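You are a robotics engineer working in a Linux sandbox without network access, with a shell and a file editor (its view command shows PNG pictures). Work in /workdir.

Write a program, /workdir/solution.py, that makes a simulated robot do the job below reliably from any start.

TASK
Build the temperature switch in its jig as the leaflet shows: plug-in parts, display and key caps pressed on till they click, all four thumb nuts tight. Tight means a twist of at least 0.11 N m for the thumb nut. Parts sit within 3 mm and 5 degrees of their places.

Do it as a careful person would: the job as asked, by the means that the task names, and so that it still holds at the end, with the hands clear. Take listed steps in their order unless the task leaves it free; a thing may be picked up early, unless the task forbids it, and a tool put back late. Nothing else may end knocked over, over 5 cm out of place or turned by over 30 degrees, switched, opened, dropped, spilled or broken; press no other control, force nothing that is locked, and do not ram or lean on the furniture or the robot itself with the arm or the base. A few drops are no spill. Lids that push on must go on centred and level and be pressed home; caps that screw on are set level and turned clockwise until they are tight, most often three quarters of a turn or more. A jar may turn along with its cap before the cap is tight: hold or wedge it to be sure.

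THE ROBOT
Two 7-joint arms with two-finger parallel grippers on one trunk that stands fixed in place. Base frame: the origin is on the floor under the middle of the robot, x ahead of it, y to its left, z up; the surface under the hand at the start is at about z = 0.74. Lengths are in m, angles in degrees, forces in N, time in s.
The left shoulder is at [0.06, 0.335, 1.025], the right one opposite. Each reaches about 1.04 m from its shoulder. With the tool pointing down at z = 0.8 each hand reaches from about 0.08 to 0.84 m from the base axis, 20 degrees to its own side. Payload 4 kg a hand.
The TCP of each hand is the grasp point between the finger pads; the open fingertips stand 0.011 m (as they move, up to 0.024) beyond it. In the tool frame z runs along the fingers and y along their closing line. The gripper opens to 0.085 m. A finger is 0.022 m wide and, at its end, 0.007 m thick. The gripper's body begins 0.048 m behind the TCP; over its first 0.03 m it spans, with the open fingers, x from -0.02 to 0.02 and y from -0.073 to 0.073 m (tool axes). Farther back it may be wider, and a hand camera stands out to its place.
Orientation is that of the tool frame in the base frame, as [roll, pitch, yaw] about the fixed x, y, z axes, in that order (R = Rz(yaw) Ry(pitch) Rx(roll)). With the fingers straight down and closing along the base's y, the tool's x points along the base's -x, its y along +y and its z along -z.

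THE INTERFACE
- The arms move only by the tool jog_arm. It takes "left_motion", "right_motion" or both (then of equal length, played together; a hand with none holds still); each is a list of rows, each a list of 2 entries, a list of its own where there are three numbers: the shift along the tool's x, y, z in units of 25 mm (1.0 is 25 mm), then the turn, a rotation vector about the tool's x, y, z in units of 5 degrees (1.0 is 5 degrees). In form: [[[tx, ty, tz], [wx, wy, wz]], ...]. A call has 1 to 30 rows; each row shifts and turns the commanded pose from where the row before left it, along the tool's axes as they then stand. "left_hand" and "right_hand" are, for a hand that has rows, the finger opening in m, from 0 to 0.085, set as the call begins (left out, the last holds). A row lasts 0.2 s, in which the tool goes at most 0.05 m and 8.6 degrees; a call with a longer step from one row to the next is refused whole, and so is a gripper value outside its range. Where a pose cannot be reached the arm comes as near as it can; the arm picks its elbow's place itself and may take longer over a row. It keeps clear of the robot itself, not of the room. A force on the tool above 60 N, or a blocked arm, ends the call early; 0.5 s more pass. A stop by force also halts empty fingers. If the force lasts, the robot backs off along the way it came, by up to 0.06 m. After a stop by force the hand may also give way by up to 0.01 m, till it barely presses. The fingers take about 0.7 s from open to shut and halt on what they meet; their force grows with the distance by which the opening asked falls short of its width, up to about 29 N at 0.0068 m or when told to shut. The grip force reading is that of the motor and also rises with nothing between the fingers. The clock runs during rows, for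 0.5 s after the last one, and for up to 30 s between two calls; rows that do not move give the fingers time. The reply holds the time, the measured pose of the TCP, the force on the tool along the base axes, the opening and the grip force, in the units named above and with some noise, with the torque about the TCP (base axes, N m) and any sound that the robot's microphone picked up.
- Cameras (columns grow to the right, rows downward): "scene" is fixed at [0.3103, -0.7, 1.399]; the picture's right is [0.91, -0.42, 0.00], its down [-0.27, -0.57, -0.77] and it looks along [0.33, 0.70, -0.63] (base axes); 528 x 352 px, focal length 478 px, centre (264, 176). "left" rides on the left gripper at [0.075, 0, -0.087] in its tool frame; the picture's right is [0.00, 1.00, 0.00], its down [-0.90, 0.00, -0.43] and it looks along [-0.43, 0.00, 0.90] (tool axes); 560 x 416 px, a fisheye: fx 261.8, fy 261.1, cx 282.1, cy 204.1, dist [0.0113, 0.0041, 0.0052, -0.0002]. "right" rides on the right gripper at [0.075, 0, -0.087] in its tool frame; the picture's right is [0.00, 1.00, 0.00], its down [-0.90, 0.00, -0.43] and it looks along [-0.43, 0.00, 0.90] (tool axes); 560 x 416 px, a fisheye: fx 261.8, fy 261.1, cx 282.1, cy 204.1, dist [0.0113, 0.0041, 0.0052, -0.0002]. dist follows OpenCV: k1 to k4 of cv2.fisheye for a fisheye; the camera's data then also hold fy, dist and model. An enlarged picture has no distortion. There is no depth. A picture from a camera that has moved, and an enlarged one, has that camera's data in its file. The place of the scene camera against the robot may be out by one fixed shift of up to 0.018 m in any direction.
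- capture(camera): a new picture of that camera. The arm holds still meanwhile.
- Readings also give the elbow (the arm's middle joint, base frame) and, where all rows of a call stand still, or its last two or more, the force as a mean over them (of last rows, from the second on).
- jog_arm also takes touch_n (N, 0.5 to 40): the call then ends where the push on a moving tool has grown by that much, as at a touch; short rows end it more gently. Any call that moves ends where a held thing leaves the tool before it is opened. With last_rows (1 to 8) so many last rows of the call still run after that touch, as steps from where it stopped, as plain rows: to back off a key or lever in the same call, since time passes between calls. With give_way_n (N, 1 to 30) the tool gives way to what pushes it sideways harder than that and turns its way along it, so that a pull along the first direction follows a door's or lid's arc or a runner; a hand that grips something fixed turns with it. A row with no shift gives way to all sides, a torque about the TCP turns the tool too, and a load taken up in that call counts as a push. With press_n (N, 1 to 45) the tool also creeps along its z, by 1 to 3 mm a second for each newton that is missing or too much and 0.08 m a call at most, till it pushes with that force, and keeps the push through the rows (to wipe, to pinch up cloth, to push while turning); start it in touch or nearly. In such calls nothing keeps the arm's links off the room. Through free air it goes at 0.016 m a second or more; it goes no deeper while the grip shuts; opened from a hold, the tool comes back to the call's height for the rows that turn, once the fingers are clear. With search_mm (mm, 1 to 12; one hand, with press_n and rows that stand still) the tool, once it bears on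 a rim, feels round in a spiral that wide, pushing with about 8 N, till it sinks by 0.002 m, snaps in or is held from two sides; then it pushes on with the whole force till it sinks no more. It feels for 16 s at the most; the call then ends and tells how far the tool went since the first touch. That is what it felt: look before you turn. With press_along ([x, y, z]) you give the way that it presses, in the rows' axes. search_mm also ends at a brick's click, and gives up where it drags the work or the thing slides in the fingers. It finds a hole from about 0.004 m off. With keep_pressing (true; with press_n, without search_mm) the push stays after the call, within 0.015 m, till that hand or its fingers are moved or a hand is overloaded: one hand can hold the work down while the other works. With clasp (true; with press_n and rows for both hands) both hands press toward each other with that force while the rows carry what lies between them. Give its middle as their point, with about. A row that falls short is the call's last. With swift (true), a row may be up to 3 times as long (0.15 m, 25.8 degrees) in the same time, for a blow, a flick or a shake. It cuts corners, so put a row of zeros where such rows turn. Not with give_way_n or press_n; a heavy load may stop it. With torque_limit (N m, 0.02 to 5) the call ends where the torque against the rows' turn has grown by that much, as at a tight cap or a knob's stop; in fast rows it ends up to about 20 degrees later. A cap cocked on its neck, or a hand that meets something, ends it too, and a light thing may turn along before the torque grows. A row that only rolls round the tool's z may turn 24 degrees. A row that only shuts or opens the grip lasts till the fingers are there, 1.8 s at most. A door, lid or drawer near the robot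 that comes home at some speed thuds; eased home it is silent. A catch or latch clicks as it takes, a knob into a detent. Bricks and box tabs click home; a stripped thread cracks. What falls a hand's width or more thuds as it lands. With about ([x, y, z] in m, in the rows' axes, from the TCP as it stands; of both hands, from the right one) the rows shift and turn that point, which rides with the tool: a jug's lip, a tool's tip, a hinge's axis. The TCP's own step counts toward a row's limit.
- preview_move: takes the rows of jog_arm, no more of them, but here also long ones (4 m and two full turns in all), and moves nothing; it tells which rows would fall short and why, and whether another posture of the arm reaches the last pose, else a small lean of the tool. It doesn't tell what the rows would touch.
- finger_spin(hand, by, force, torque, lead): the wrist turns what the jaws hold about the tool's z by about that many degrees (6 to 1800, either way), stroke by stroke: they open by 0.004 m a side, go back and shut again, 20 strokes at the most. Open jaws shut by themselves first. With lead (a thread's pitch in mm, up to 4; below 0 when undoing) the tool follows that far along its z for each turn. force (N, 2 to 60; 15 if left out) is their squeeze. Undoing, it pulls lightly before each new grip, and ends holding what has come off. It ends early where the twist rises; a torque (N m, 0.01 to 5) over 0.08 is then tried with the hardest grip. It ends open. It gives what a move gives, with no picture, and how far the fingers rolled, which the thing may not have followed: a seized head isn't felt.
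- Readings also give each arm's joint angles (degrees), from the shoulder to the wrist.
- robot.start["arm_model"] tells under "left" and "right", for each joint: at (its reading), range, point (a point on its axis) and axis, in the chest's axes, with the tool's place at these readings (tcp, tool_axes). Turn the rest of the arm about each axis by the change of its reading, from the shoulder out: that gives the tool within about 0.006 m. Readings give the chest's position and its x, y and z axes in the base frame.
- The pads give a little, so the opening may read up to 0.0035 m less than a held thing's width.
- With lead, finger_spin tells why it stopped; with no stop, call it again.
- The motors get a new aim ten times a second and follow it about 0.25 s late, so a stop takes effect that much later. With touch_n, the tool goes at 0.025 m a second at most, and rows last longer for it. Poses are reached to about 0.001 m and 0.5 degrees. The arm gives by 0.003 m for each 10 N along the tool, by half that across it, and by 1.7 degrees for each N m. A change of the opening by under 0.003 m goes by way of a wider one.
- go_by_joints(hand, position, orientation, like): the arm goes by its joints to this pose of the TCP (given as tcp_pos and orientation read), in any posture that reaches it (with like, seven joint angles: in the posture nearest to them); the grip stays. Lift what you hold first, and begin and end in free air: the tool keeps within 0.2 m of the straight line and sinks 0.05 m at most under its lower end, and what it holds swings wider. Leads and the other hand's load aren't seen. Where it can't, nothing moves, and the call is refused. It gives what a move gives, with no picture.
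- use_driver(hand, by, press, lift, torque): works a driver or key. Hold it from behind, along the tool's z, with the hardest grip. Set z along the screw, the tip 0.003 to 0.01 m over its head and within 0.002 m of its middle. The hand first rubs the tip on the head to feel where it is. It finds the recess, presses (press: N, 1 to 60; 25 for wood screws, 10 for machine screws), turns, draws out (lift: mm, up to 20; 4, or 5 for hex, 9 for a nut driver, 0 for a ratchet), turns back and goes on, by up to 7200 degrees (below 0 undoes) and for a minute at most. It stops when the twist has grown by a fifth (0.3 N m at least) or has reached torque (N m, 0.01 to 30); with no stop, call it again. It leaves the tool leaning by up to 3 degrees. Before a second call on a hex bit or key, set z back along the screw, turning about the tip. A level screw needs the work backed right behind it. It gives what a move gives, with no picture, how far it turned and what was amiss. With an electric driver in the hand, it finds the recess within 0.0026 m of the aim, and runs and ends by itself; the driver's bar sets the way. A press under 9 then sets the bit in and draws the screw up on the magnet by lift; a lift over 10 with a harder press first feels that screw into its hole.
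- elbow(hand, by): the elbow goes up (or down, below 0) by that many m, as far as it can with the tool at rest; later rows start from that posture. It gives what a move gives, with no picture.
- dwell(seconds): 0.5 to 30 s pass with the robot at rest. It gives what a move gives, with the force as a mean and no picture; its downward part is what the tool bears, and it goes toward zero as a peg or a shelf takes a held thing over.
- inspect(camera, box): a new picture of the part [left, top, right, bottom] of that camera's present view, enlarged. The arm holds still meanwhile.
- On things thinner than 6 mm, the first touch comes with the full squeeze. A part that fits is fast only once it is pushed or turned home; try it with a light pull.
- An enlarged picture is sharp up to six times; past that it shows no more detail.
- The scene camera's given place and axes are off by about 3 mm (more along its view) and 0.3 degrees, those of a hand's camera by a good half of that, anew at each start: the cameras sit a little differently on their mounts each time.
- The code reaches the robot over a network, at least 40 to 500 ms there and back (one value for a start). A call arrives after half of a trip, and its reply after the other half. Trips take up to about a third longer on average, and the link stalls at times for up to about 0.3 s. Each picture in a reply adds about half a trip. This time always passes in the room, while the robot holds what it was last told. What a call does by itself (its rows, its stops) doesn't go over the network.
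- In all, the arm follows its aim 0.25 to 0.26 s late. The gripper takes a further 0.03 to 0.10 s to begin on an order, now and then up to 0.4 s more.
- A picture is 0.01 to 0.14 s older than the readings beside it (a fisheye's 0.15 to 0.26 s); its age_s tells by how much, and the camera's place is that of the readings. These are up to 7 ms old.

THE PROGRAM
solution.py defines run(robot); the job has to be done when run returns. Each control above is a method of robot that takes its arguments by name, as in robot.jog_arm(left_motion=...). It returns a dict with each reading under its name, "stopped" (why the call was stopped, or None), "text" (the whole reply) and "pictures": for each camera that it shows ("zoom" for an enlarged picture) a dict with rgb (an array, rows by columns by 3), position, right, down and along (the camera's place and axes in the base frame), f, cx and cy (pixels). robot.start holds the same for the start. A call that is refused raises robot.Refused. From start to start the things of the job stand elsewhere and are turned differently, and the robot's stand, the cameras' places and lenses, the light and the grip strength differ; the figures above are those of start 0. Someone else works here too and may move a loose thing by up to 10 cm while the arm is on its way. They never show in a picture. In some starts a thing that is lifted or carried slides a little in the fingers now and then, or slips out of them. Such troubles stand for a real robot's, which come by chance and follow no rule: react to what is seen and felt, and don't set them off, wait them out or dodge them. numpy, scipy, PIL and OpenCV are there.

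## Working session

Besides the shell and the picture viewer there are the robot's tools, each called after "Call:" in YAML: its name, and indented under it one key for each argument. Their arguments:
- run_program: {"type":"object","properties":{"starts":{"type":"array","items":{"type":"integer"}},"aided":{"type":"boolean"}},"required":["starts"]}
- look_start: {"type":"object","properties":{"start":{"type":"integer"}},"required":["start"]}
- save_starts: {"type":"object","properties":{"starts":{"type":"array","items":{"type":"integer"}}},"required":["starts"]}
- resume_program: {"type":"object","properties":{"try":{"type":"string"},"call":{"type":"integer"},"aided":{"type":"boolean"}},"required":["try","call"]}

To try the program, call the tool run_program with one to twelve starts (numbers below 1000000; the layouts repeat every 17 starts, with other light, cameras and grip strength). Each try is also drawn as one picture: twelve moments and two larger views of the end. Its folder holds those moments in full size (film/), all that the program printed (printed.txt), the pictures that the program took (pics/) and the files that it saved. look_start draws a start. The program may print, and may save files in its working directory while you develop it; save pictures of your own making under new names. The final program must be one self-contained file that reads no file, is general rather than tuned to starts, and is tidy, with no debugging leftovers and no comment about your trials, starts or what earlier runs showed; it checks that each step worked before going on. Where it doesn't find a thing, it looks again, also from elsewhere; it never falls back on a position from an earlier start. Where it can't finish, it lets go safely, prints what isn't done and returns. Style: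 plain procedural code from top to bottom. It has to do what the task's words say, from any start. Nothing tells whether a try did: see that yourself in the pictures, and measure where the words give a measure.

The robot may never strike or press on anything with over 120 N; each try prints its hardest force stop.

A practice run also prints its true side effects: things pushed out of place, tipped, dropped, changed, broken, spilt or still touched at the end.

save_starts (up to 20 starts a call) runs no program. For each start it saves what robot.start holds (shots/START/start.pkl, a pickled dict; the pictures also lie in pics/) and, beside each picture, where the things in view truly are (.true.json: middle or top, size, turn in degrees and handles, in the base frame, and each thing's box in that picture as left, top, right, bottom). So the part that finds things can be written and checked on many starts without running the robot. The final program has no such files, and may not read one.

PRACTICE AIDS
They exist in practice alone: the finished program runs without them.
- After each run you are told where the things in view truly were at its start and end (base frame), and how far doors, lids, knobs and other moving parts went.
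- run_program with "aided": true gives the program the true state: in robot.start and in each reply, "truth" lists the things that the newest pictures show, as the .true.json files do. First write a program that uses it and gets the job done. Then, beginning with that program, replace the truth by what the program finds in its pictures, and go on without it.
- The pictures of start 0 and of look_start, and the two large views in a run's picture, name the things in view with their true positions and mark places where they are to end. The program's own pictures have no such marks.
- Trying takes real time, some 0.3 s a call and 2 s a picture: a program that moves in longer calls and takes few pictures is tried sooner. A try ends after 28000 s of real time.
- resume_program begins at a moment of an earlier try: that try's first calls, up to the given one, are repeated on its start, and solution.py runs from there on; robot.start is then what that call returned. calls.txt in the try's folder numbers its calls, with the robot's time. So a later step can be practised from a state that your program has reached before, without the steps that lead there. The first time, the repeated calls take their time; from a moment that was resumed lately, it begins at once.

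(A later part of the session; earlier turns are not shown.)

View /tmp/a.png

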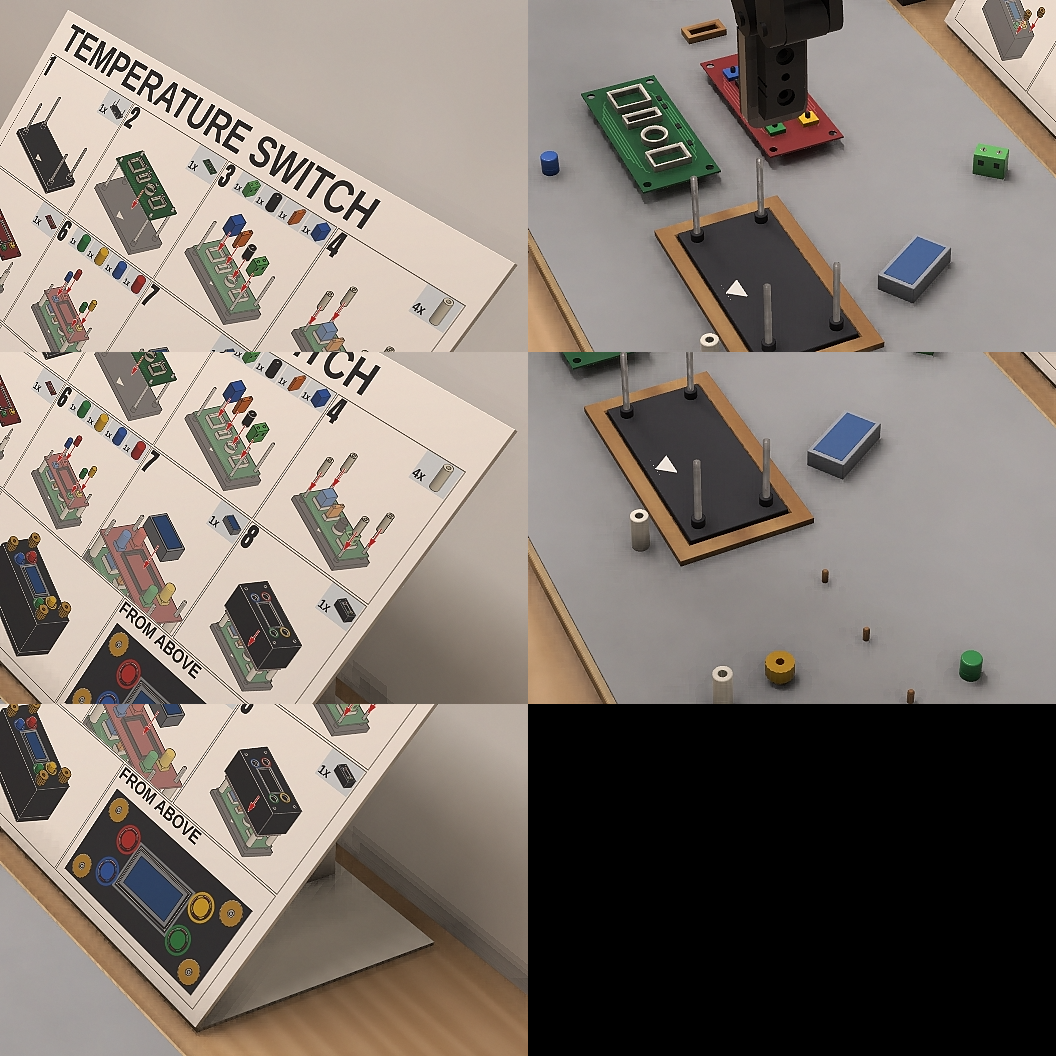

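View /tmp/b.png

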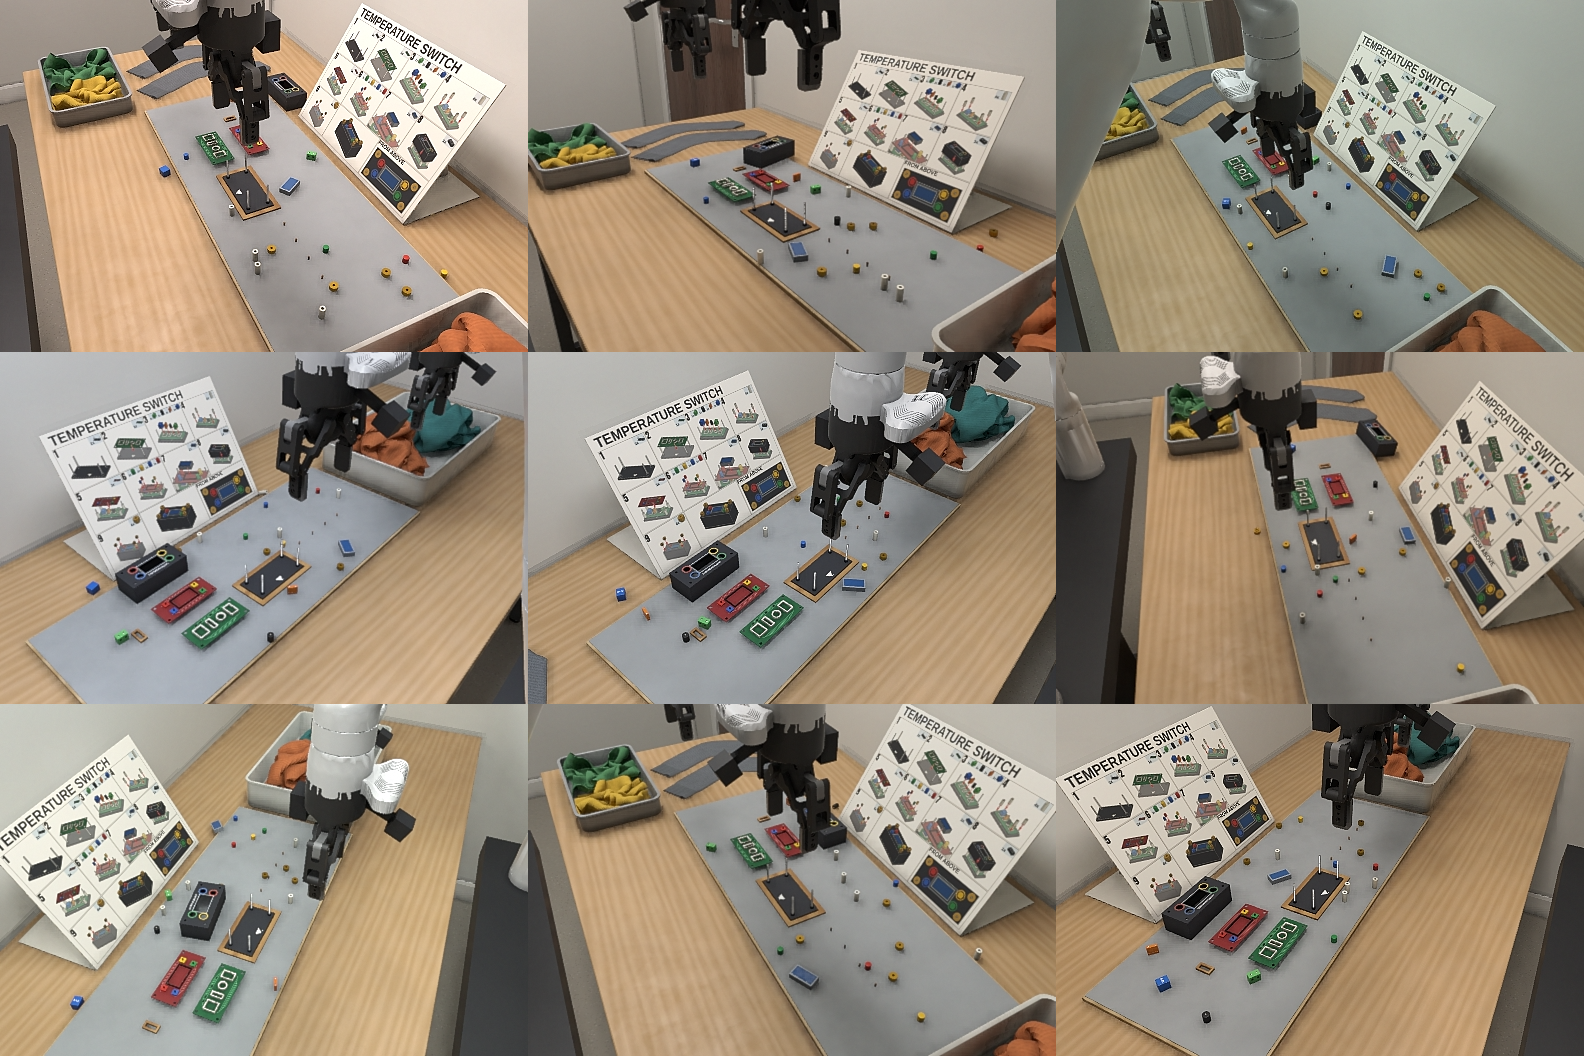

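View /tmp/c.png

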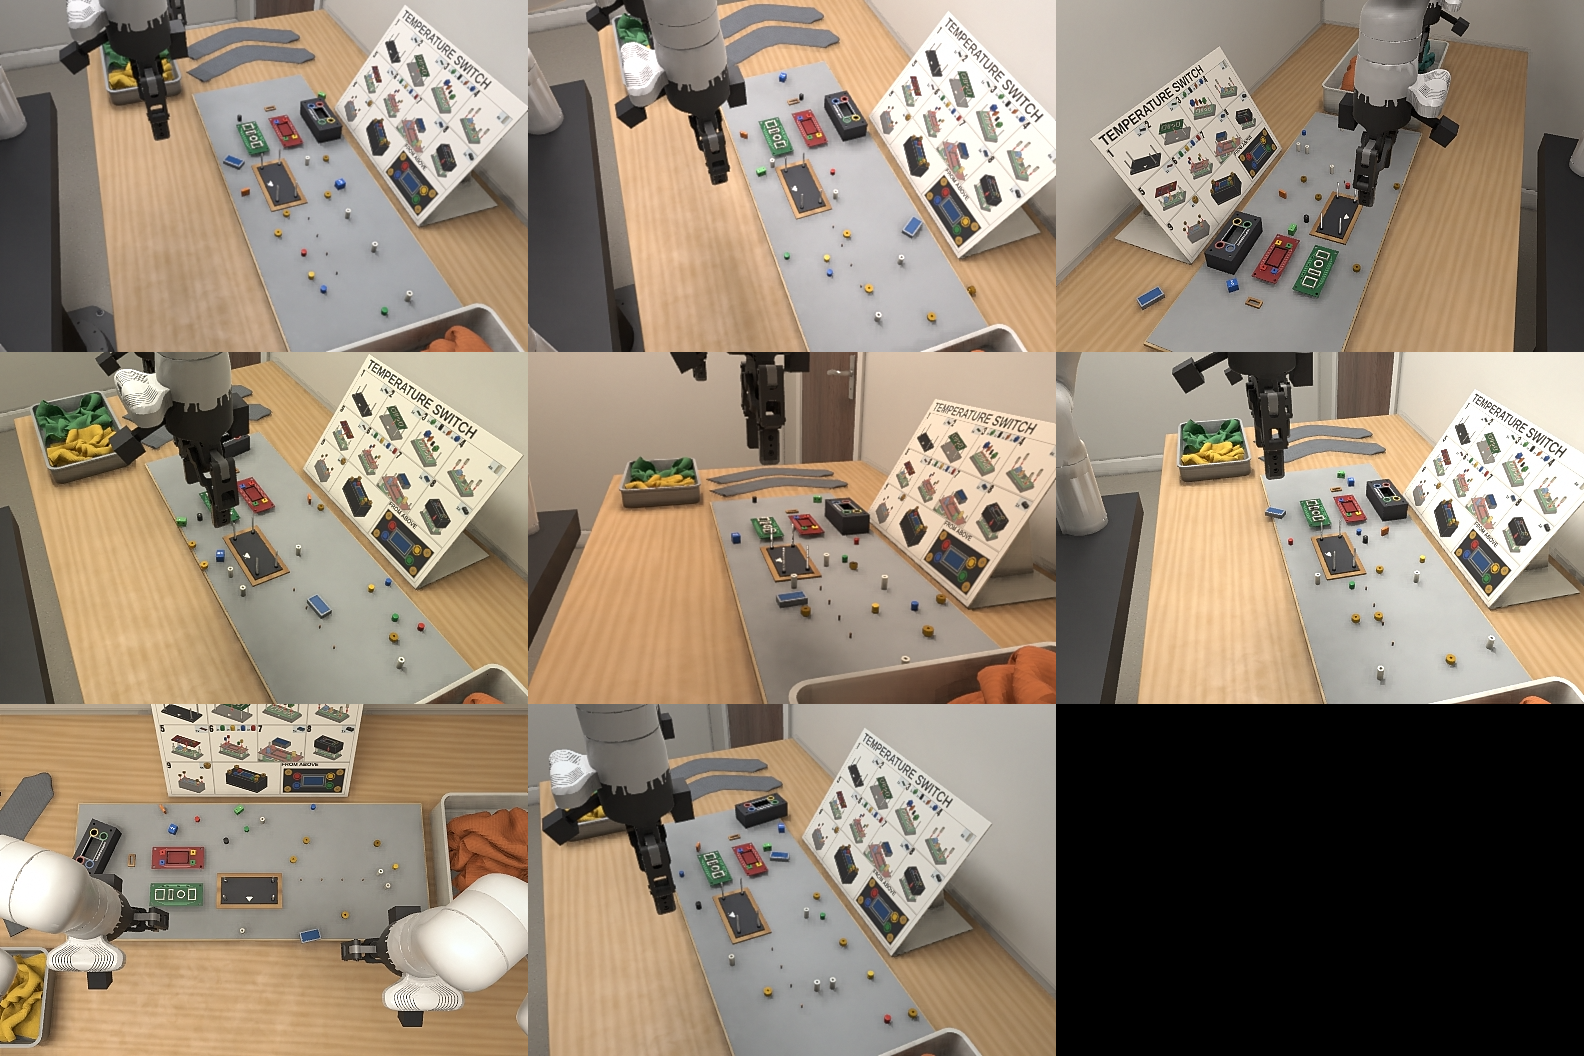

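```bash
cd /workdir; cat > /tmp/t.py <<'E'
import json, pickle, numpy as np
for i in range(17):
    th={}
    for c in ['scene','left','right']:
        for t in json.load(open(f'shots/{i}/pics/000_{c}.true.json'))['things']:
            th[(t['name'],tuple(t['centre']))]=t
    s=pickle.load(open(f'shots/{i}/start.pkl','rb'))
    print('==',i,s['left_tcp_pos'],s['right_tcp_pos'],s['left_orientation'],s['right_orientation'],s['chest position'], s['chest axes'][0], s['pictures']['scene']['position'], s['pictures']['left']['f'], s['pictures']['right']['f'])
    print('; '.join(f"{t['name'][:13]} {t['centre'][0]:.3f},{t['centre'][1]:.3f},{t['foot_top_z'][0]:.3f} y{t['yaw']:.0f}"+(f" TILT{t['tilt']}" if t['tilt'] else '') for t in sorted(th.values(),key=lambda t:t['name'])))
E
python3 /tmp/t.py
```

```text
== 0 [0.5204, 0.1566, 1.0261] [0.4931, -0.2289, 1.0698] [-180.0, 0.0, -180.0] [180.0, 0.1, 180.0] [-0.0, 0.0, 1.0248] [1.0, 0.0004, 0.0] [ 0.3103 -0.7     1.399 ] 261.8 261.8
blade fuse 0.700,0.311,0.751 y-140; board pillar 0.523,-0.226,0.751 y101; board pillar 0.531,-0.199,0.751 y-62; board pillar 0.537,-0.078,0.751 y-109; board pillar 0.576,-0.347,0.751 y176; buzzer 0.656,0.307,0.751 y50; case cover 0.839,0.287,0.740 y-89; display board 0.664,0.130,0.760 y-90; display modul 0.673,-0.056,0.751 y-148; key cap 0.763,-0.313,0.751 y161; key cap 0.514,0.130,0.751 y160; key cap 0.809,-0.359,0.740 y-108; key cap 0.651,-0.234,0.751 y-139; output connec 0.762,0.012,0.751 y-133; plug-in relay 0.459,0.110,0.740 y-15 TILT90; power board 0.580,0.130,0.760 y-90
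== 1 [0.4993, 0.2147, 1.0182] [0.4168, -0.194, 1.081] [-180.0, 0.0, -179.9] [180.0, 0.0, 180.0] [0.0001, -0.0, 1.0248] [1.0, 0.0004, 0.0] [ 0.1465 -0.5962  1.1757] 261.8 261.8
blade fuse 0.727,0.201,0.751 y94; board pillar 0.486,-0.032,0.751 y159; board pillar 0.765,0.074,0.751 y-21; board pillar 0.593,-0.194,0.751 y88; board pillar 0.591,-0.225,0.751 y-176; buzzer 0.667,-0.005,0.751 y-75; case cover 0.756,0.353,0.751 y15; display board 0.664,0.230,0.760 y-90; display modul 0.548,-0.047,0.751 y-114; key cap 0.809,-0.204,0.740 y127; key cap 0.516,0.217,0.751 y146; key cap 0.590,-0.139,0.751 y-13; key cap 0.716,-0.182,0.751 y54; output connec 0.722,0.127,0.751 y77; plug-in relay 0.587,0.419,0.751 y97; power board 0.580,0.230,0.760 y-90
== 2 [0.4696, 0.2727, 1.091] [0.5356, -0.0899, 1.0189] [179.9, 0.1, -180.0] [-180.0, 0.1, -180.0] [0.0001, 0.0002, 1.0248] [1.0, 0.0, 0.0] [ 0.3018 -0.5616  1.4517] 261.8 261.8
blade fuse 0.660,0.382,0.751 y-74; board pillar 0.667,0.137,0.751 y-146; board pillar 0.522,0.108,0.751 y21; board pillar 0.523,-0.095,0.751 y63; board pillar 0.769,0.124,0.751 y54; buzzer 0.693,0.014,0.751 y124; case cover 0.842,0.381,0.740 y-87; display board 0.664,0.230,0.760 y-90; display modul 0.703,-0.187,0.751 y-138; key cap 0.690,0.064,0.751 y140; key cap 0.770,0.045,0.751 y149; key cap 0.497,0.005,0.751 y12; key cap 0.716,-0.278,0.751 y87; output connec 0.755,0.168,0.751 y100; plug-in relay 0.505,0.143,0.751 y-35; power board 0.580,0.230,0.760 y-90
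== 3 [0.4288, 0.1656, 1.0839] [0.4805, -0.2542, 1.01] [-180.0, 0.0, -180.0] [180.0, 0.0, 180.0] [-0.0001, -0.0001, 1.025] [1.0, 0.0004, 0.0] [0.1261 0.604  1.4042] 261.8 261.8
blade fuse 0.532,0.080,0.751 y142; board pillar 0.810,-0.147,0.740 y106 TILT116; board pillar 0.662,-0.036,0.751 y129; board pillar 0.778,0.090,0.751 y-118; board pillar 0.658,-0.250,0.751 y-135; buzzer 0.488,0.192,0.751 y140; case cover 0.755,0.230,0.751 y-90; display board 0.664,0.230,0.760 y-90; display modul 0.529,-0.094,0.751 y140; key cap 0.707,-0.233,0.751 y56; key cap 0.761,-0.102,0.751 y0; key cap 0.636,-0.016,0.751 y89; key cap 0.713,0.017,0.751 y77; output connec 0.675,0.359,0.751 y175; plug-in relay 0.827,0.321,0.740 y52 TILT90; power board 0.580,0.230,0.760 y-90
== 4 [0.4437, 0.1207, 1.0672] [0.4916, -0.2322, 1.0544] [180.0, 0.0, 180.0] [-180.0, 0.1, 180.0] [0.0, -0.0, 1.0248] [1.0, 0.0004, 0.0] [0.1894 0.536  1.4415] 261.8 261.8
blade fuse 0.762,0.268,0.751 y77; board pillar 0.812,-0.336,0.740 y160; board pillar 0.753,-0.039,0.751 y96; board pillar 0.690,-0.172,0.751 y-120; board pillar 0.565,-0.184,0.751 y171; buzzer 0.668,0.255,0.751 y-13; case cover 0.755,0.130,0.751 y-90; display board 0.664,0.130,0.760 y-90; display modul 0.520,-0.038,0.751 y-144; key cap 0.588,-0.269,0.751 y-168; key cap 0.669,-0.066,0.751 y-61; key cap 0.532,-0.093,0.751 y-60; key cap 0.705,-0.245,0.751 y93; output connec 0.667,0.213,0.751 y-76; plug-in relay 0.847,0.265,0.740 y-123; power board 0.580,0.130,0.760 y-90
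== 5 [0.4402, 0.1323, 1.0441] [0.4835, -0.2483, 1.0632] [180.0, 0.0, 180.0] [-180.0, 0.1, 180.0] [-0.0001, 0.0001, 1.0249] [1.0, 0.0004, 0.0] [ 0.4335 -0.741   1.4499] 261.8 261.8
blade fuse 0.653,-0.093,0.751 y123; board pillar 0.712,-0.034,0.751 y151; board pillar 0.507,-0.267,0.751 y121; board pillar 0.559,-0.162,0.751 y163; board pillar 0.795,-0.252,0.751 y-121; buzzer 0.760,0.077,0.751 y-133; case cover 0.823,0.261,0.740 y-82 TILT11; display board 0.664,0.080,0.760 y-90; display modul 0.771,-0.106,0.751 y-95; key cap 0.551,-0.216,0.751 y-167; key cap 0.495,-0.139,0.751 y42; key cap 0.741,-0.421,0.751 y40; key cap 0.589,-0.189,0.751 y6; output connec 0.530,0.063,0.751 y76; plug-in relay 0.591,0.273,0.751 y-41; power board 0.580,0.080,0.760 y-90
== 6 [0.4262, 0.1723, 1.0622] [0.5114, -0.1843, 0.9894] [180.0, 0.0, -180.0] [180.0, 0.1, 180.0] [0.0002, -0.0002, 1.025] [1.0, 0.0004, 0.0] [0.322  0.6584 1.5067] 261.8 261.8
blade fuse 0.494,0.176,0.751 y-157; board pillar 0.778,0.097,0.751 y-117; board pillar 0.543,-0.038,0.751 y-138; board pillar 0.767,0.010,0.751 y145; board pillar 0.598,-0.223,0.751 y-24; buzzer 0.764,0.146,0.751 y155; case cover 0.695,0.071,0.751 y100; display board 0.664,0.230,0.760 y-90; display modul 0.811,-0.219,0.740 y129 TILT17; key cap 0.737,-0.164,0.751 y-163; key cap 0.779,-0.265,0.751 y-82; key cap 0.705,-0.210,0.751 y44; key cap 0.689,-0.245,0.751 y69; output connec 0.793,0.051,0.751 y-138; plug-in relay 0.810,0.343,0.740 y12; power board 0.580,0.230,0.760 y-90
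== 7 [0.492, 0.2306, 1.0195] [0.5105, -0.1864, 1.0432] [-180.0, 0.0, -180.0] [-180.0, 0.0, -180.0] [0.0001, -0.0001, 1.0249] [1.0, 0.0004, 0.0] [ 0.2796 -0.6355  1.401 ] 261.8 261.8
blade fuse 0.743,0.264,0.751 y-167; board pillar 0.811,-0.311,0.740 y-112; board pillar 0.732,0.027,0.751 y32; board pillar 0.700,-0.099,0.751 y-167; board pillar 0.707,-0.042,0.751 y83; buzzer 0.848,0.214,0.737 y-70 TILT90; case cover 0.755,0.130,0.751 y-90; display board 0.664,0.130,0.760 y-90; display modul 0.519,-0.217,0.751 y116; key cap 0.625,-0.247,0.751 y104; key cap 0.794,-0.100,0.751 y-58; key cap 0.640,-0.366,0.751 y67; key cap 0.510,-0.149,0.751 y-41; output connec 0.508,0.181,0.751 y-135; plug-in relay 0.711,0.300,0.751 y11; power board 0.580,0.130,0.760 y-90
== 8 [0.434, 0.1523, 1.0807] [0.4921, -0.2309, 1.0281] [180.0, 0.0, -180.0] [-180.0, 0.0, -180.0] [0.0002, 0.0, 1.0248] [1.0, 0.0, 0.0] [0.2417 0.6291 1.3621] 261.8 261.8
blade fuse 0.763,0.246,0.751 y-42; board pillar 0.721,-0.095,0.751 y131; board pillar 0.494,-0.098,0.751 y47; board pillar 0.537,-0.059,0.751 y-138; board pillar 0.530,-0.032,0.751 y-145; buzzer 0.594,0.314,0.751 y-68; case cover 0.755,0.130,0.751 y-90; display board 0.664,0.130,0.760 y-90; display modul 0.680,-0.035,0.751 y57; key cap 0.516,-0.157,0.751 y64; key cap 0.596,-0.127,0.751 y-157; key cap 0.755,-0.257,0.751 y-25; key cap 0.499,0.077,0.751 y28; output connec 0.575,0.216,0.751 y147; plug-in relay 0.695,0.295,0.751 y-30; power board 0.580,0.130,0.760 y-90
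== 9 [0.5027, 0.2058, 1.005] [0.4076, -0.2132, 1.0955] [180.0, 0.0, 180.0] [-180.0, 0.0, -180.0] [-0.0001, 0.0, 1.0248] [1.0, 0.0004, 0.0] [ 0.3836 -0.7543  1.4945] 261.8 261.8
blade fuse 0.563,-0.089,0.751 y-85; board pillar 0.742,-0.214,0.751 y-152; board pillar 0.754,-0.306,0.751 y-17; board pillar 0.761,-0.420,0.751 y-67; board pillar 0.723,-0.041,0.751 y4; buzzer 0.622,0.164,0.751 y-84; case cover 0.805,0.080,0.751 y-90; display board 0.714,0.080,0.760 y-90; display modul 0.565,0.013,0.751 y133; key cap 0.624,-0.273,0.751 y71; key cap 0.628,-0.358,0.751 y126; key cap 0.618,-0.325,0.751 y125; key cap 0.710,-0.430,0.751 y-143; output connec 0.863,0.202,0.740 y30; plug-in relay 0.764,-0.130,0.751 y99; power board 0.630,0.080,0.760 y-90
== 10 [0.3733, 0.0456, 1.0538] [0.4006, -0.2255, 1.0918] [-179.9, 0.0, 180.0] [-180.0, 0.0, -180.0] [-0.0001, 0.0, 1.0247] [1.0, 0.0004, 0.0] [ 0.3628 -0.669   1.579 ] 261.8 261.8
blade fuse 0.510,0.107,0.751 y-135; board pillar 0.706,-0.311,0.751 y65; board pillar 0.647,-0.126,0.751 y-32; board pillar 0.547,0.000,0.751 y-18; board pillar 0.616,-0.400,0.751 y119; buzzer 0.683,0.190,0.751 y-177; case cover 0.755,0.080,0.751 y-90; display board 0.664,0.080,0.760 y-90; display modul 0.765,-0.249,0.751 y33; key cap 0.667,-0.063,0.751 y160; key cap 0.569,-0.290,0.751 y165; key cap 0.575,-0.260,0.751 y153; key cap 0.504,-0.230,0.751 y-5; output connec 0.517,-0.013,0.751 y97; plug-in relay 0.662,0.276,0.751 y141; power board 0.580,0.080,0.760 y-90
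== 11 [0.4801, 0.2545, 1.0347] [0.5106, -0.1863, 1.0066] [180.0, 0.0, -180.0] [180.0, 0.1, -180.0] [-0.0002, -0.0001, 1.0248] [1.0, 0.0004, 0.0] [0.3814 0.74   1.4517] 261.8 261.8
blade fuse 0.731,0.054,0.751 y-105; board pillar 0.769,-0.128,0.751 y91; board pillar 0.743,-0.125,0.751 y24; board pillar 0.656,-0.070,0.751 y-72; board pillar 0.693,-0.260,0.751 y-176; buzzer 0.651,0.107,0.751 y-84; case cover 0.755,0.230,0.751 y-90; display board 0.664,0.230,0.760 y-90; display modul 0.846,0.389,0.740 y61; key cap 0.602,-0.031,0.751 y-166; key cap 0.784,-0.202,0.751 y-131; key cap 0.567,-0.119,0.751 y-133; key cap 0.772,0.146,0.751 y-121; output connec 0.666,0.148,0.751 y0; plug-in relay 0.712,0.319,0.751 y-48; power board 0.580,0.230,0.760 y-90
== 12 [0.4956, 0.2229, 1.0283] [0.4519, -0.0853, 1.0783] [-180.0, 0.0, -180.0] [180.0, 0.0, -180.0] [-0.0001, 0.0001, 1.0249] [1.0, 0.0004, 0.0] [ 0.3123 -0.5258  1.4772] 261.8 261.8
blade fuse 0.769,0.160,0.751 y-22; board pillar 0.692,-0.260,0.751 y-178; board pillar 0.526,-0.011,0.751 y23; board pillar 0.668,0.033,0.751 y-137; board pillar 0.524,0.041,0.751 y41; buzzer 0.529,0.216,0.751 y118; case cover 0.672,0.419,0.751 y-170; display board 0.664,0.230,0.760 y-90; display modul 0.636,-0.100,0.751 y-84; key cap 0.771,-0.218,0.751 y4; key cap 0.782,-0.111,0.751 y-138; key cap 0.744,-0.109,0.751 y65; key cap 0.743,-0.182,0.751 y30; output connec 0.489,0.219,0.751 y-122; plug-in relay 0.524,0.091,0.751 y-29; power board 0.580,0.230,0.760 y-90
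== 13 [0.4682, 0.276, 1.0628] [0.5088, -0.191, 1.0053] [179.9, 0.0, 180.0] [180.0, 0.0, -180.0] [-0.0001, 0.0001, 1.0248] [1.0, 0.0, 0.0] [ 0.4062 -0.7563  1.1277] 261.8 261.8
blade fuse 0.816,0.254,0.740 y31; board pillar 0.651,-0.320,0.751 y114; board pillar 0.576,-0.077,0.751 y-114; board pillar 0.651,-0.011,0.751 y99; board pillar 0.715,-0.115,0.751 y-171; buzzer 0.588,0.380,0.751 y-45; case cover 0.755,0.180,0.751 y-90; display board 0.664,0.180,0.760 y-90; display modul 0.561,-0.123,0.751 y3; key cap 0.738,0.070,0.751 y90; key cap 0.732,-0.186,0.751 y58; key cap 0.673,-0.179,0.751 y-155; key cap 0.688,-0.003,0.751 y133; output connec 0.740,0.345,0.751 y-119; plug-in relay 0.510,0.136,0.751 y-174; power board 0.580,0.180,0.760 y-90
== 14 [0.5048, 0.2019, 0.9955] [0.44, -0.1335, 1.0894] [-180.0, 0.0, -180.0] [-180.0, 0.0, 180.0] [0.0003, 0.0, 1.0248] [1.0, 0.0004, 0.0] [ 0.3783 -0.6548  1.3328] 261.8 261.8
blade fuse 0.712,0.118,0.751 y-69; board pillar 0.531,-0.006,0.751 y-144; board pillar 0.716,-0.044,0.751 y-84; board pillar 0.766,-0.224,0.751 y-86; board pillar 0.573,-0.239,0.751 y-137; buzzer 0.661,0.100,0.751 y159; case cover 0.755,0.230,0.751 y-90; display board 0.664,0.230,0.760 y-90; display modul 0.490,0.255,0.751 y144; key cap 0.504,0.132,0.751 y93; key cap 0.657,0.133,0.751 y153; key cap 0.753,0.010,0.751 y-99; key cap 0.591,-0.033,0.751 y97; output connec 0.692,0.401,0.751 y-114; plug-in relay 0.705,0.354,0.751 y173; power board 0.580,0.230,0.760 y-90
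== 15 [0.4812, 0.2527, 1.0347] [0.436, -0.1463, 1.0475] [-180.0, 0.0, 180.0] [-180.0, 0.0, -180.0] [-0.0002, -0.0001, 1.0246] [1.0, 0.0, 0.0] [0.3958 0.0441 1.7502] 261.8 261.8
blade fuse 0.779,0.269,0.751 y-55; board pillar 0.500,0.084,0.751 y166; board pillar 0.751,0.041,0.751 y125; board pillar 0.598,-0.233,0.751 y105; board pillar 0.630,-0.219,0.751 y-146; buzzer 0.704,0.123,0.751 y39; case cover 0.677,0.412,0.751 y-22; display board 0.664,0.230,0.760 y-90; display modul 0.490,-0.062,0.751 y103; key cap 0.756,0.190,0.751 y-8; key cap 0.786,-0.076,0.751 y168; key cap 0.644,-0.256,0.751 y-82; output connec 0.778,0.095,0.751 y-140; plug-in relay 0.731,0.244,0.751 y-113; power board 0.580,0.230,0.760 y-90; thumb nut 0.535,-0.139,0.751 y-133
== 16 [0.4863, 0.2426, 0.9913] [0.4343, -0.1503, 1.0664] [180.0, 0.0, -180.0] [180.0, 0.0, 180.0] [0.0001, 0.0, 1.025] [1.0, 0.0, 0.0] [ 0.4178 -0.6203  1.4482] 261.8 261.8
blade fuse 0.566,0.320,0.751 y149; board pillar 0.711,0.012,0.751 y-81; board pillar 0.535,-0.048,0.751 y-134; board pillar 0.654,-0.160,0.751 y14; board pillar 0.681,-0.166,0.751 y130; buzzer 0.516,0.122,0.751 y118; case cover 0.756,0.399,0.751 y8; display board 0.664,0.230,0.760 y-90; display modul 0.733,0.214,0.751 y151; key cap 0.734,-0.262,0.751 y58; key cap 0.507,0.239,0.751 y-14; key cap 0.754,-0.172,0.751 y162; key cap 0.740,-0.004,0.751 y168; output connec 0.718,0.257,0.751 y-99; plug-in relay 0.779,0.318,0.751 y-16; power board 0.580,0.230,0.760 y-90
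```

```bash
cd /workdir; mkdir -p dev; cat > dev/base.py <<'E'
import numpy as np, pickle, cv2
from scipy.spatial.transform import Rotation as Rot
def Rz(d): return Rot.from_euler('z', d, degrees=True).as_matrix()
def Ry(d): return Rot.from_euler('y', d, degrees=True).as_matrix()
def Rx(d): return Rot.from_euler('x', d, degrees=True).as_matrix()
DOWN = np.diag([-1., 1., -1.])
class S: pass
st = S()
def init(robot):
    st.robot = robot; st.last = robot.start; st.n = 0
def pose(hand):
    r = st.last
    return np.array(r[hand+'_tcp_pos']), Rot.from_euler('xyz', r[hand+'_orientation'], degrees=True).as_matrix()
def rows_to(p0, R0, p1, R1, step=0.045, turn=8.0):
    rv = Rot.from_matrix(R0.T @ R1).as_rotvec()
    n = max(1, int(np.ceil(np.linalg.norm(p1-p0)/step)), int(np.ceil(np.degrees(np.linalg.norm(rv))/turn)))
    rows = []; R = R0
    for i in range(n):
        rows.append([(R.T @ (p1-p0)/n/0.025).tolist(), (np.degrees(rv)/n/5).tolist()])
        R = R @ Rot.from_rotvec(rv/n).as_matrix()
    return rows
def jog(hand, rows, opening=None, **kw):
    a = {hand+'_motion': rows}
    if opening is not None: a[hand+'_hand'] = opening
    st.last = st.robot.jog_arm(**a, **kw)
    return st.last
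def move(hand, p, R=None, opening=None, step=0.045, **kw):
    p0, R0 = pose(hand)
    rows = rows_to(p0, R0, np.array(p, float), R0 if R is None else R, step)
    for i in range(0, len(rows), 30):
        r = jog(hand, rows[i:i+30], opening, **kw)
    return r
def show(hand, r=None):
    r = r or st.last
    print({k[len(hand)+1:] if k.startswith(hand) else k: v for k, v in r.items() if k.startswith(hand) or k in ('t', 'stopped')})
E
cat > solution.py <<'E'
import sys, os
sys.path.insert(0, '/workdir/dev')
from base import *
def run(robot):
    init(robot)
    print(os.getcwd(), [m for m in dir(robot) if not m.startswith('_')])
    move('left', [0.45, 0.35, 1.05], DOWN)
    print(st.last['text']); print(st.last.keys(), st.last['pictures'].keys())
    move('right', [0.68, 0.0, 1.02], Ry(-30) @ DOWN)
    show('right')
    r = robot.capture(camera='right'); print(r['text'], r.keys())
    for box in [[150,120,420,320],[150,200,290,304],[280,200,420,304],[150,120,290,224],[280,120,420,224]]:
        r = robot.inspect(camera='right', box=box)
        print(r['text'])
        print({k:(v.shape if k=='rgb' else v) for k,v in r['pictures']['zoom'].items()})
E
python3 - <<'E'
import numpy as np, json
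c=json.load(open('/workdir/start0/pics/000_scene.json'))
def ray(u,v,z):
    d=np.array(c['along'])+np.array(c['right'])*(u-c['cx'])/c['f']+np.array(c['down'])*(v-c['cy'])/c['f']
    p=np.array(c['position']); return p+d*(z-p[2])/d[2]
print(ray(406,224,.74),ray(300,122,.74))
E
```

```text
[ 0.83767177 -0.21949593  0.74      ] [0.82331581 0.18686169 0.74      ]
```

Call:
run_program:
  starts: [0]

```text
start 0: the program ran to its end; ended at 4 s after 8 calls; force stops 0; side effects: none; picture: runs/003_start0/film.png
truly, at the start (base frame, m): power board middle [0.58, 0.13, 0.763], turned -90.0 degrees; board pillar middle [0.523, -0.226, 0.762], turned 101.0 degrees; board pillar middle [0.531, -0.199, 0.762], turned -62.0 degrees; board pillar middle [0.537, -0.078, 0.762], turned -109.0 degrees; board pillar middle [0.576, -0.347, 0.762], turned 176.0 degrees; display board middle [0.664, 0.13, 0.765], turned -90.0 degrees; case cover middle [0.839, 0.287, 0.76], turned -89.0 degrees; plug-in relay middle [0.459, 0.11, 0.748], turned -15.0 degrees; blade fuse middle [0.7, 0.311, 0.76], turned -140.0 degrees; buzzer middle [0.656, 0.307, 0.758], turned 50.0 degrees; output connector middle [0.762, 0.012, 0.759], turned -133.0 degrees; display module middle [0.673, -0.056, 0.757], turned -148.0 degrees; key cap middle [0.763, -0.313, 0.757], turned 161.0 degrees; key cap middle [0.514, 0.13, 0.757], turned 160.0 degrees; key cap middle [0.809, -0.359, 0.746], turned -108.0 degrees; key cap middle [0.651, -0.234, 0.757], turned -139.0 degrees
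truly, at the end (base frame, m): power board middle [0.58, 0.13, 0.763], turned -90.0 degrees; board pillar middle [0.523, -0.226, 0.762], turned 101.0 degrees; board pillar middle [0.531, -0.199, 0.762], turned -62.0 degrees; board pillar middle [0.537, -0.078, 0.762], turned -109.0 degrees; board pillar middle [0.576, -0.347, 0.762], turned 176.0 degrees; display board middle [0.664, 0.13, 0.765], turned -90.0 degrees; case cover middle [0.839, 0.287, 0.76], turned -89.0 degrees; plug-in relay middle [0.459, 0.11, 0.748], turned -15.0 degrees; blade fuse middle [0.7, 0.311, 0.76], turned -140.0 degrees; buzzer middle [0.656, 0.307, 0.758], turned 50.0 degrees; output connector middle [0.762, 0.012, 0.759], turned -133.0 degrees; display module middle [0.673, -0.056, 0.757], turned -148.0 degrees; key cap middle [0.763, -0.313, 0.757], turned 161.0 degrees; key cap middle [0.514, 0.13, 0.757], turned 160.0 degrees; key cap middle [0.809, -0.359, 0.746], turned -108.0 degrees; key cap middle [0.651, -0.234, 0.757], turned -139.0 degrees
01, 0.0, 1.0248]
chest axes: [[1.0, 0.0, 0.0001], [0.0, 1.0, 0.0], [-0.0001, 0.0, 1.0]]
dict_keys(['stopped', 'text', 't', 'left_tcp_pos', 'left_orientation', 'left_ft_force', 'left_torque', 'left_opening', 'left_grip_force', 'left_joint angles', 'left_elbow', 'right_tcp_pos', 'right_orientation', 'right_ft_force', 'right_torque', 'right_opening', 'right_grip_force', 'right_joint angles', 'right_elbow', "left joints allow a turn about the tool's z of", 'chest position', 'chest axes', 'pictures']) dict_keys([])
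{'stopped': None, 't': 3.5, 'tcp_pos': [0.6803, -0.0009, 1.0203], 'orientation': [-179.6, 29.7, 179.8], 'ft_force': [-0.2, -0.4, 0.6], 'torque': [0.03, 0.03, 0.04], 'opening': 0.0854, 'grip_force': 0.0, 'joint angles': [15.6, 45.9, -45.3, 61.4, 57.0, 68.0, 118.6], 'elbow': [0.3478, -0.2554, 1.3221], "joints allow a turn about the tool's z of": [350.0, -60.0]}
taken dict_keys(['stopped', 'text', 'taken', 'pictures'])
1.76 times; it has an f, cx and cy of its own
{'position': array([ 5.7110e-01, -4.0000e-04,  1.0569e+00]), 'right': array([ 0.0045,  1.    , -0.0045]), 'down': array([0.5708, 0.0011, 0.821 ]), 'along': array([ 0.821 , -0.0063, -0.5708]), 'f': 460.6, 'cx': 272.6, 'cy': 243.6, 'age_s': 0.206, 'rgb': (560, 560, 3)}
3.49 times; it has an f, cx and cy of its own
{'position': array([ 5.7110e-01, -5.0000e-04,  1.0571e+00]), 'right': array([ 0.0043,  1.    , -0.0041]), 'down': array([0.5696, 0.0009, 0.8219]), 'along': array([ 0.8219, -0.0059, -0.5695]), 'f': 914.4, 'cx': 530.7, 'cy': 86.1, 'age_s': 0.196, 'rgb': (560, 560, 3)}
3.45 times; it has an f, cx and cy of its own
{'position': array([ 5.7090e-01, -5.0000e-04,  1.0575e+00]), 'right': array([ 0.004 ,  1.    , -0.0042]), 'down': array([0.5689, 0.0012, 0.8224]), 'along': array([ 0.8224, -0.0057, -0.5689]), 'f': 903.7, 'cx': 7.3, 'cy': 86.9, 'age_s': 0.219, 'rgb': (560, 560, 3)}
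3.55 times; it has an f, cx and cy of its own
{'position': array([ 5.7090e-01, -6.0000e-04,  1.0574e+00]), 'right': array([ 0.0039,  1.    , -0.0042]), 'down': array([0.5689, 0.0012, 0.8224]), 'along': array([ 0.8224, -0.0056, -0.5689]), 'f': 929.0, 'cx': 530.6, 'cy': 410.6, 'age_s': 0.199, 'rgb': (560, 560, 3)}
3.51 times; it has an f, cx and cy of its own
{'position': array([ 5.7090e-01, -7.0000e-04,  1.0573e+00]), 'right': array([ 0.0038,  1.    , -0.0041]), 'down': array([0.5688, 0.0012, 0.8225]), 'along': array([ 0.8225, -0.0055, -0.5688]), 'f': 918.0, 'cx': 7.4, 'cy': 410.2, 'age_s': 0.213, 'rgb': (560, 560, 3)}
```

```bash
cd /workdir; head -c 1500 runs/003_start0/printed.txt; ls runs/003_start0/pics; cat > dev/mont.py <<'E'
import sys, cv2, numpy as np
def mont(ims, cols, out='/tmp/a.png', size=None):
    ims=[cv2.imread(i) if isinstance(i,str) else i for i in ims]
    if size: ims=[cv2.resize(i,(size,int(size*i.shape[0]/i.shape[1])),interpolation=cv2.INTER_AREA if size<i.shape[1] else cv2.INTER_CUBIC) for i in ims]
    h=max(i.shape[0] for i in ims); w=max(i.shape[1] for i in ims)
    rows=(len(ims)+cols-1)//cols
    o=np.zeros((rows*h,cols*w,3),np.uint8)
    for k,i in enumerate(ims):
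        o[k//cols*h:k//cols*h+i.shape[0],k%cols*w:k%cols*w+i.shape[1]]=i
    cv2.imwrite(out,o)
if __name__=='__main__':
    a=sys.argv[1:]; size=None
    if a[1].isdigit(): size=int(a.pop(1))
    mont(a[1:],int(a[0]),size=size)
E
python3 dev/mont.py 3 runs/003_start0/pics/00[1-6]*.png
```

```text
/workdir/runs/003_start0 ['Refused', 'start']
t: 1.6
left_tcp_pos: [0.4487, 0.3504, 1.0501]
left_orientation: [-179.8, 0.2, -180.0]
left_ft_force: [-0.2, 0.0, 0.8]
left_torque: [0.05, -0.01, 0.04]
left_opening: 0.085
left_grip_force: 0.1
left_joint angles: [-35.6, 15.8, -42.1, 91.7, 10.6, 76.5, 172.2]
left_elbow: [0.1435, 0.4013, 1.4285]
right_tcp_pos: [0.4931, -0.229, 1.0698]
right_orientation: [179.9, 0.1, 180.0]
right_ft_force: [-1.2, 0.2, 0.3]
right_torque: [-0.02, -0.01, 0.01]
right_opening: 0.0854
right_grip_force: 0.1
right_joint angles: [-24.7, 30.8, -64.6, 78.3, 27.6, 87.6, 142.4]
right_elbow: [0.2478, -0.4264, 1.3891]
left joints allow a turn about the tool's z of: [50.0, -360.0]
chest position: [-0.0001, 0.0, 1.0248]
chest axes: [[1.0, 0.0, 0.0001], [0.0, 1.0, 0.0], [-0.0001, 0.0, 1.0]]
dict_keys(['stopped', 'text', 't', 'left_tcp_pos', 'left_orientation', 'left_ft_force', 'left_torque', 'left_opening', 'left_grip_force', 'left_joint angles', 'left_elbow', 'right_tcp_pos', 'right_orientation', 'right_ft_force', 'right_torque', 'right_opening', 'right_grip_force', 'right_joint angles', 'right_elbow', "left joints allow a turn about the tool's z of", 'chest position', 'chest axes', 'pictures']) dict_keys([])
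{'stopped': None, 't': 3.5, 'tcp_pos': [0.6803, -0.0009, 1.0203], 'orientation': [-179.6, 29.7, 179.8], 'ft_force': [-0.2, -0.4, 0.6], 'torque': [0.03, 0.03, 0.04], 'opening': 0.0854, 'grip_force': 0.0, 'joint angles': [15.6, 45.9, -45.3, 61.4, 57.0, 68.0, 118.6]000_left.json
000_left.png
000_right.json
000_right.png
000_scene.json
000_scene.png
003_right.json
003_right.png
004_zoom.json
004_zoom.png
005_zoom.json
005_zoom.png
006_zoom.json
006_zoom.png
007_zoom.json
007_zoom.png
008_zoom.json
008_zoom.png
```

View /tmp/a.png

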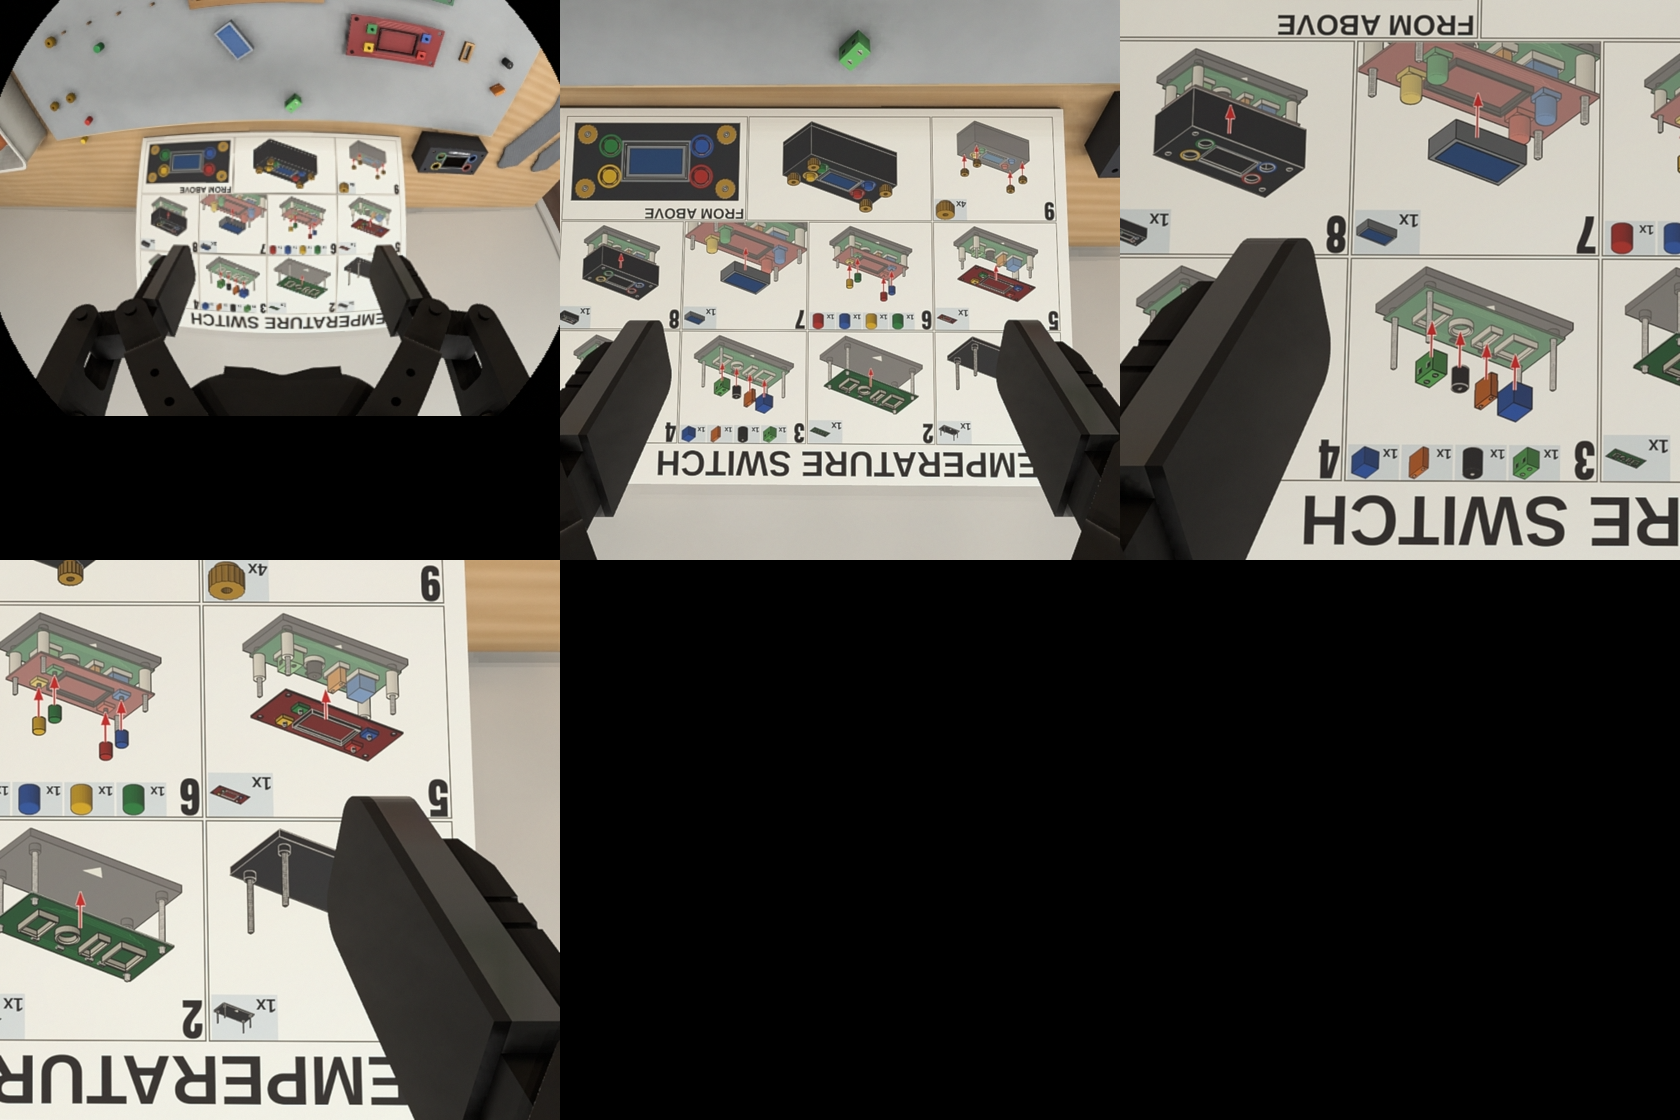

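```bash
cd /workdir; cat >> dev/base.py <<'E'
def cam_pose(hand):
    p, R = pose(hand)
    c = st.mount[hand]
    return p + R @ c[0], R @ c[1]
def set_mounts(start):
    st.mount = {}; st.lens = {}
    for h in ('left', 'right'):
        c = start['pictures'][h]
        p = np.array(start[h+'_tcp_pos']); R = Rot.from_euler('xyz', start[h+'_orientation'], degrees=True).as_matrix()
        st.mount[h] = (R.T @ (c['position']-p), R.T @ np.array([c['right'], c['down'], c['along']]).T)
        st.lens[h] = c
def fish(hand, P):
    o, A = cam_pose(hand); c = st.lens[hand]
    q = A.T @ (np.array(P)-o)
    th = np.arctan2(np.hypot(q[0], q[1]), q[2]); k = c['dist']
    td = th*(1+k[0]*th**2+k[1]*th**4+k[2]*th**6+k[3]*th**8)
    d = q[:2]/max(np.hypot(q[0], q[1]), 1e-9)
    return np.array([c['cx']+c['f']*td*d[0], c['cy']+c['fy']*td*d[1]])
def zoom_at(hand, P, half=45):
    u, v = fish(hand, P)
    return st.robot.inspect(camera=hand, box=[int(round(x)) for x in (u-half, v-half, u+half, v+half)])['pictures']['zoom']
E
cat > solution.py <<'E'
import sys, os
sys.path.insert(0, '/workdir/dev')
from base import *
def run(robot):
    init(robot); set_mounts(robot.start); print(st.mount)
    move('left', [0.45, 0.40, 1.05], DOWN)
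    move('right', [0.68, 0.0, 1.05], Ry(-48) @ DOWN)
    robot.dwell(seconds=0.5)
    r = robot.capture(camera='right')
    for v in (75,135,195):
      for u in (185,250,315,380):
        r = robot.inspect(camera='right', box=[u-42,v-42,u+42,v+42])
        print(r['text'])
E
```

```text
(no output)
```

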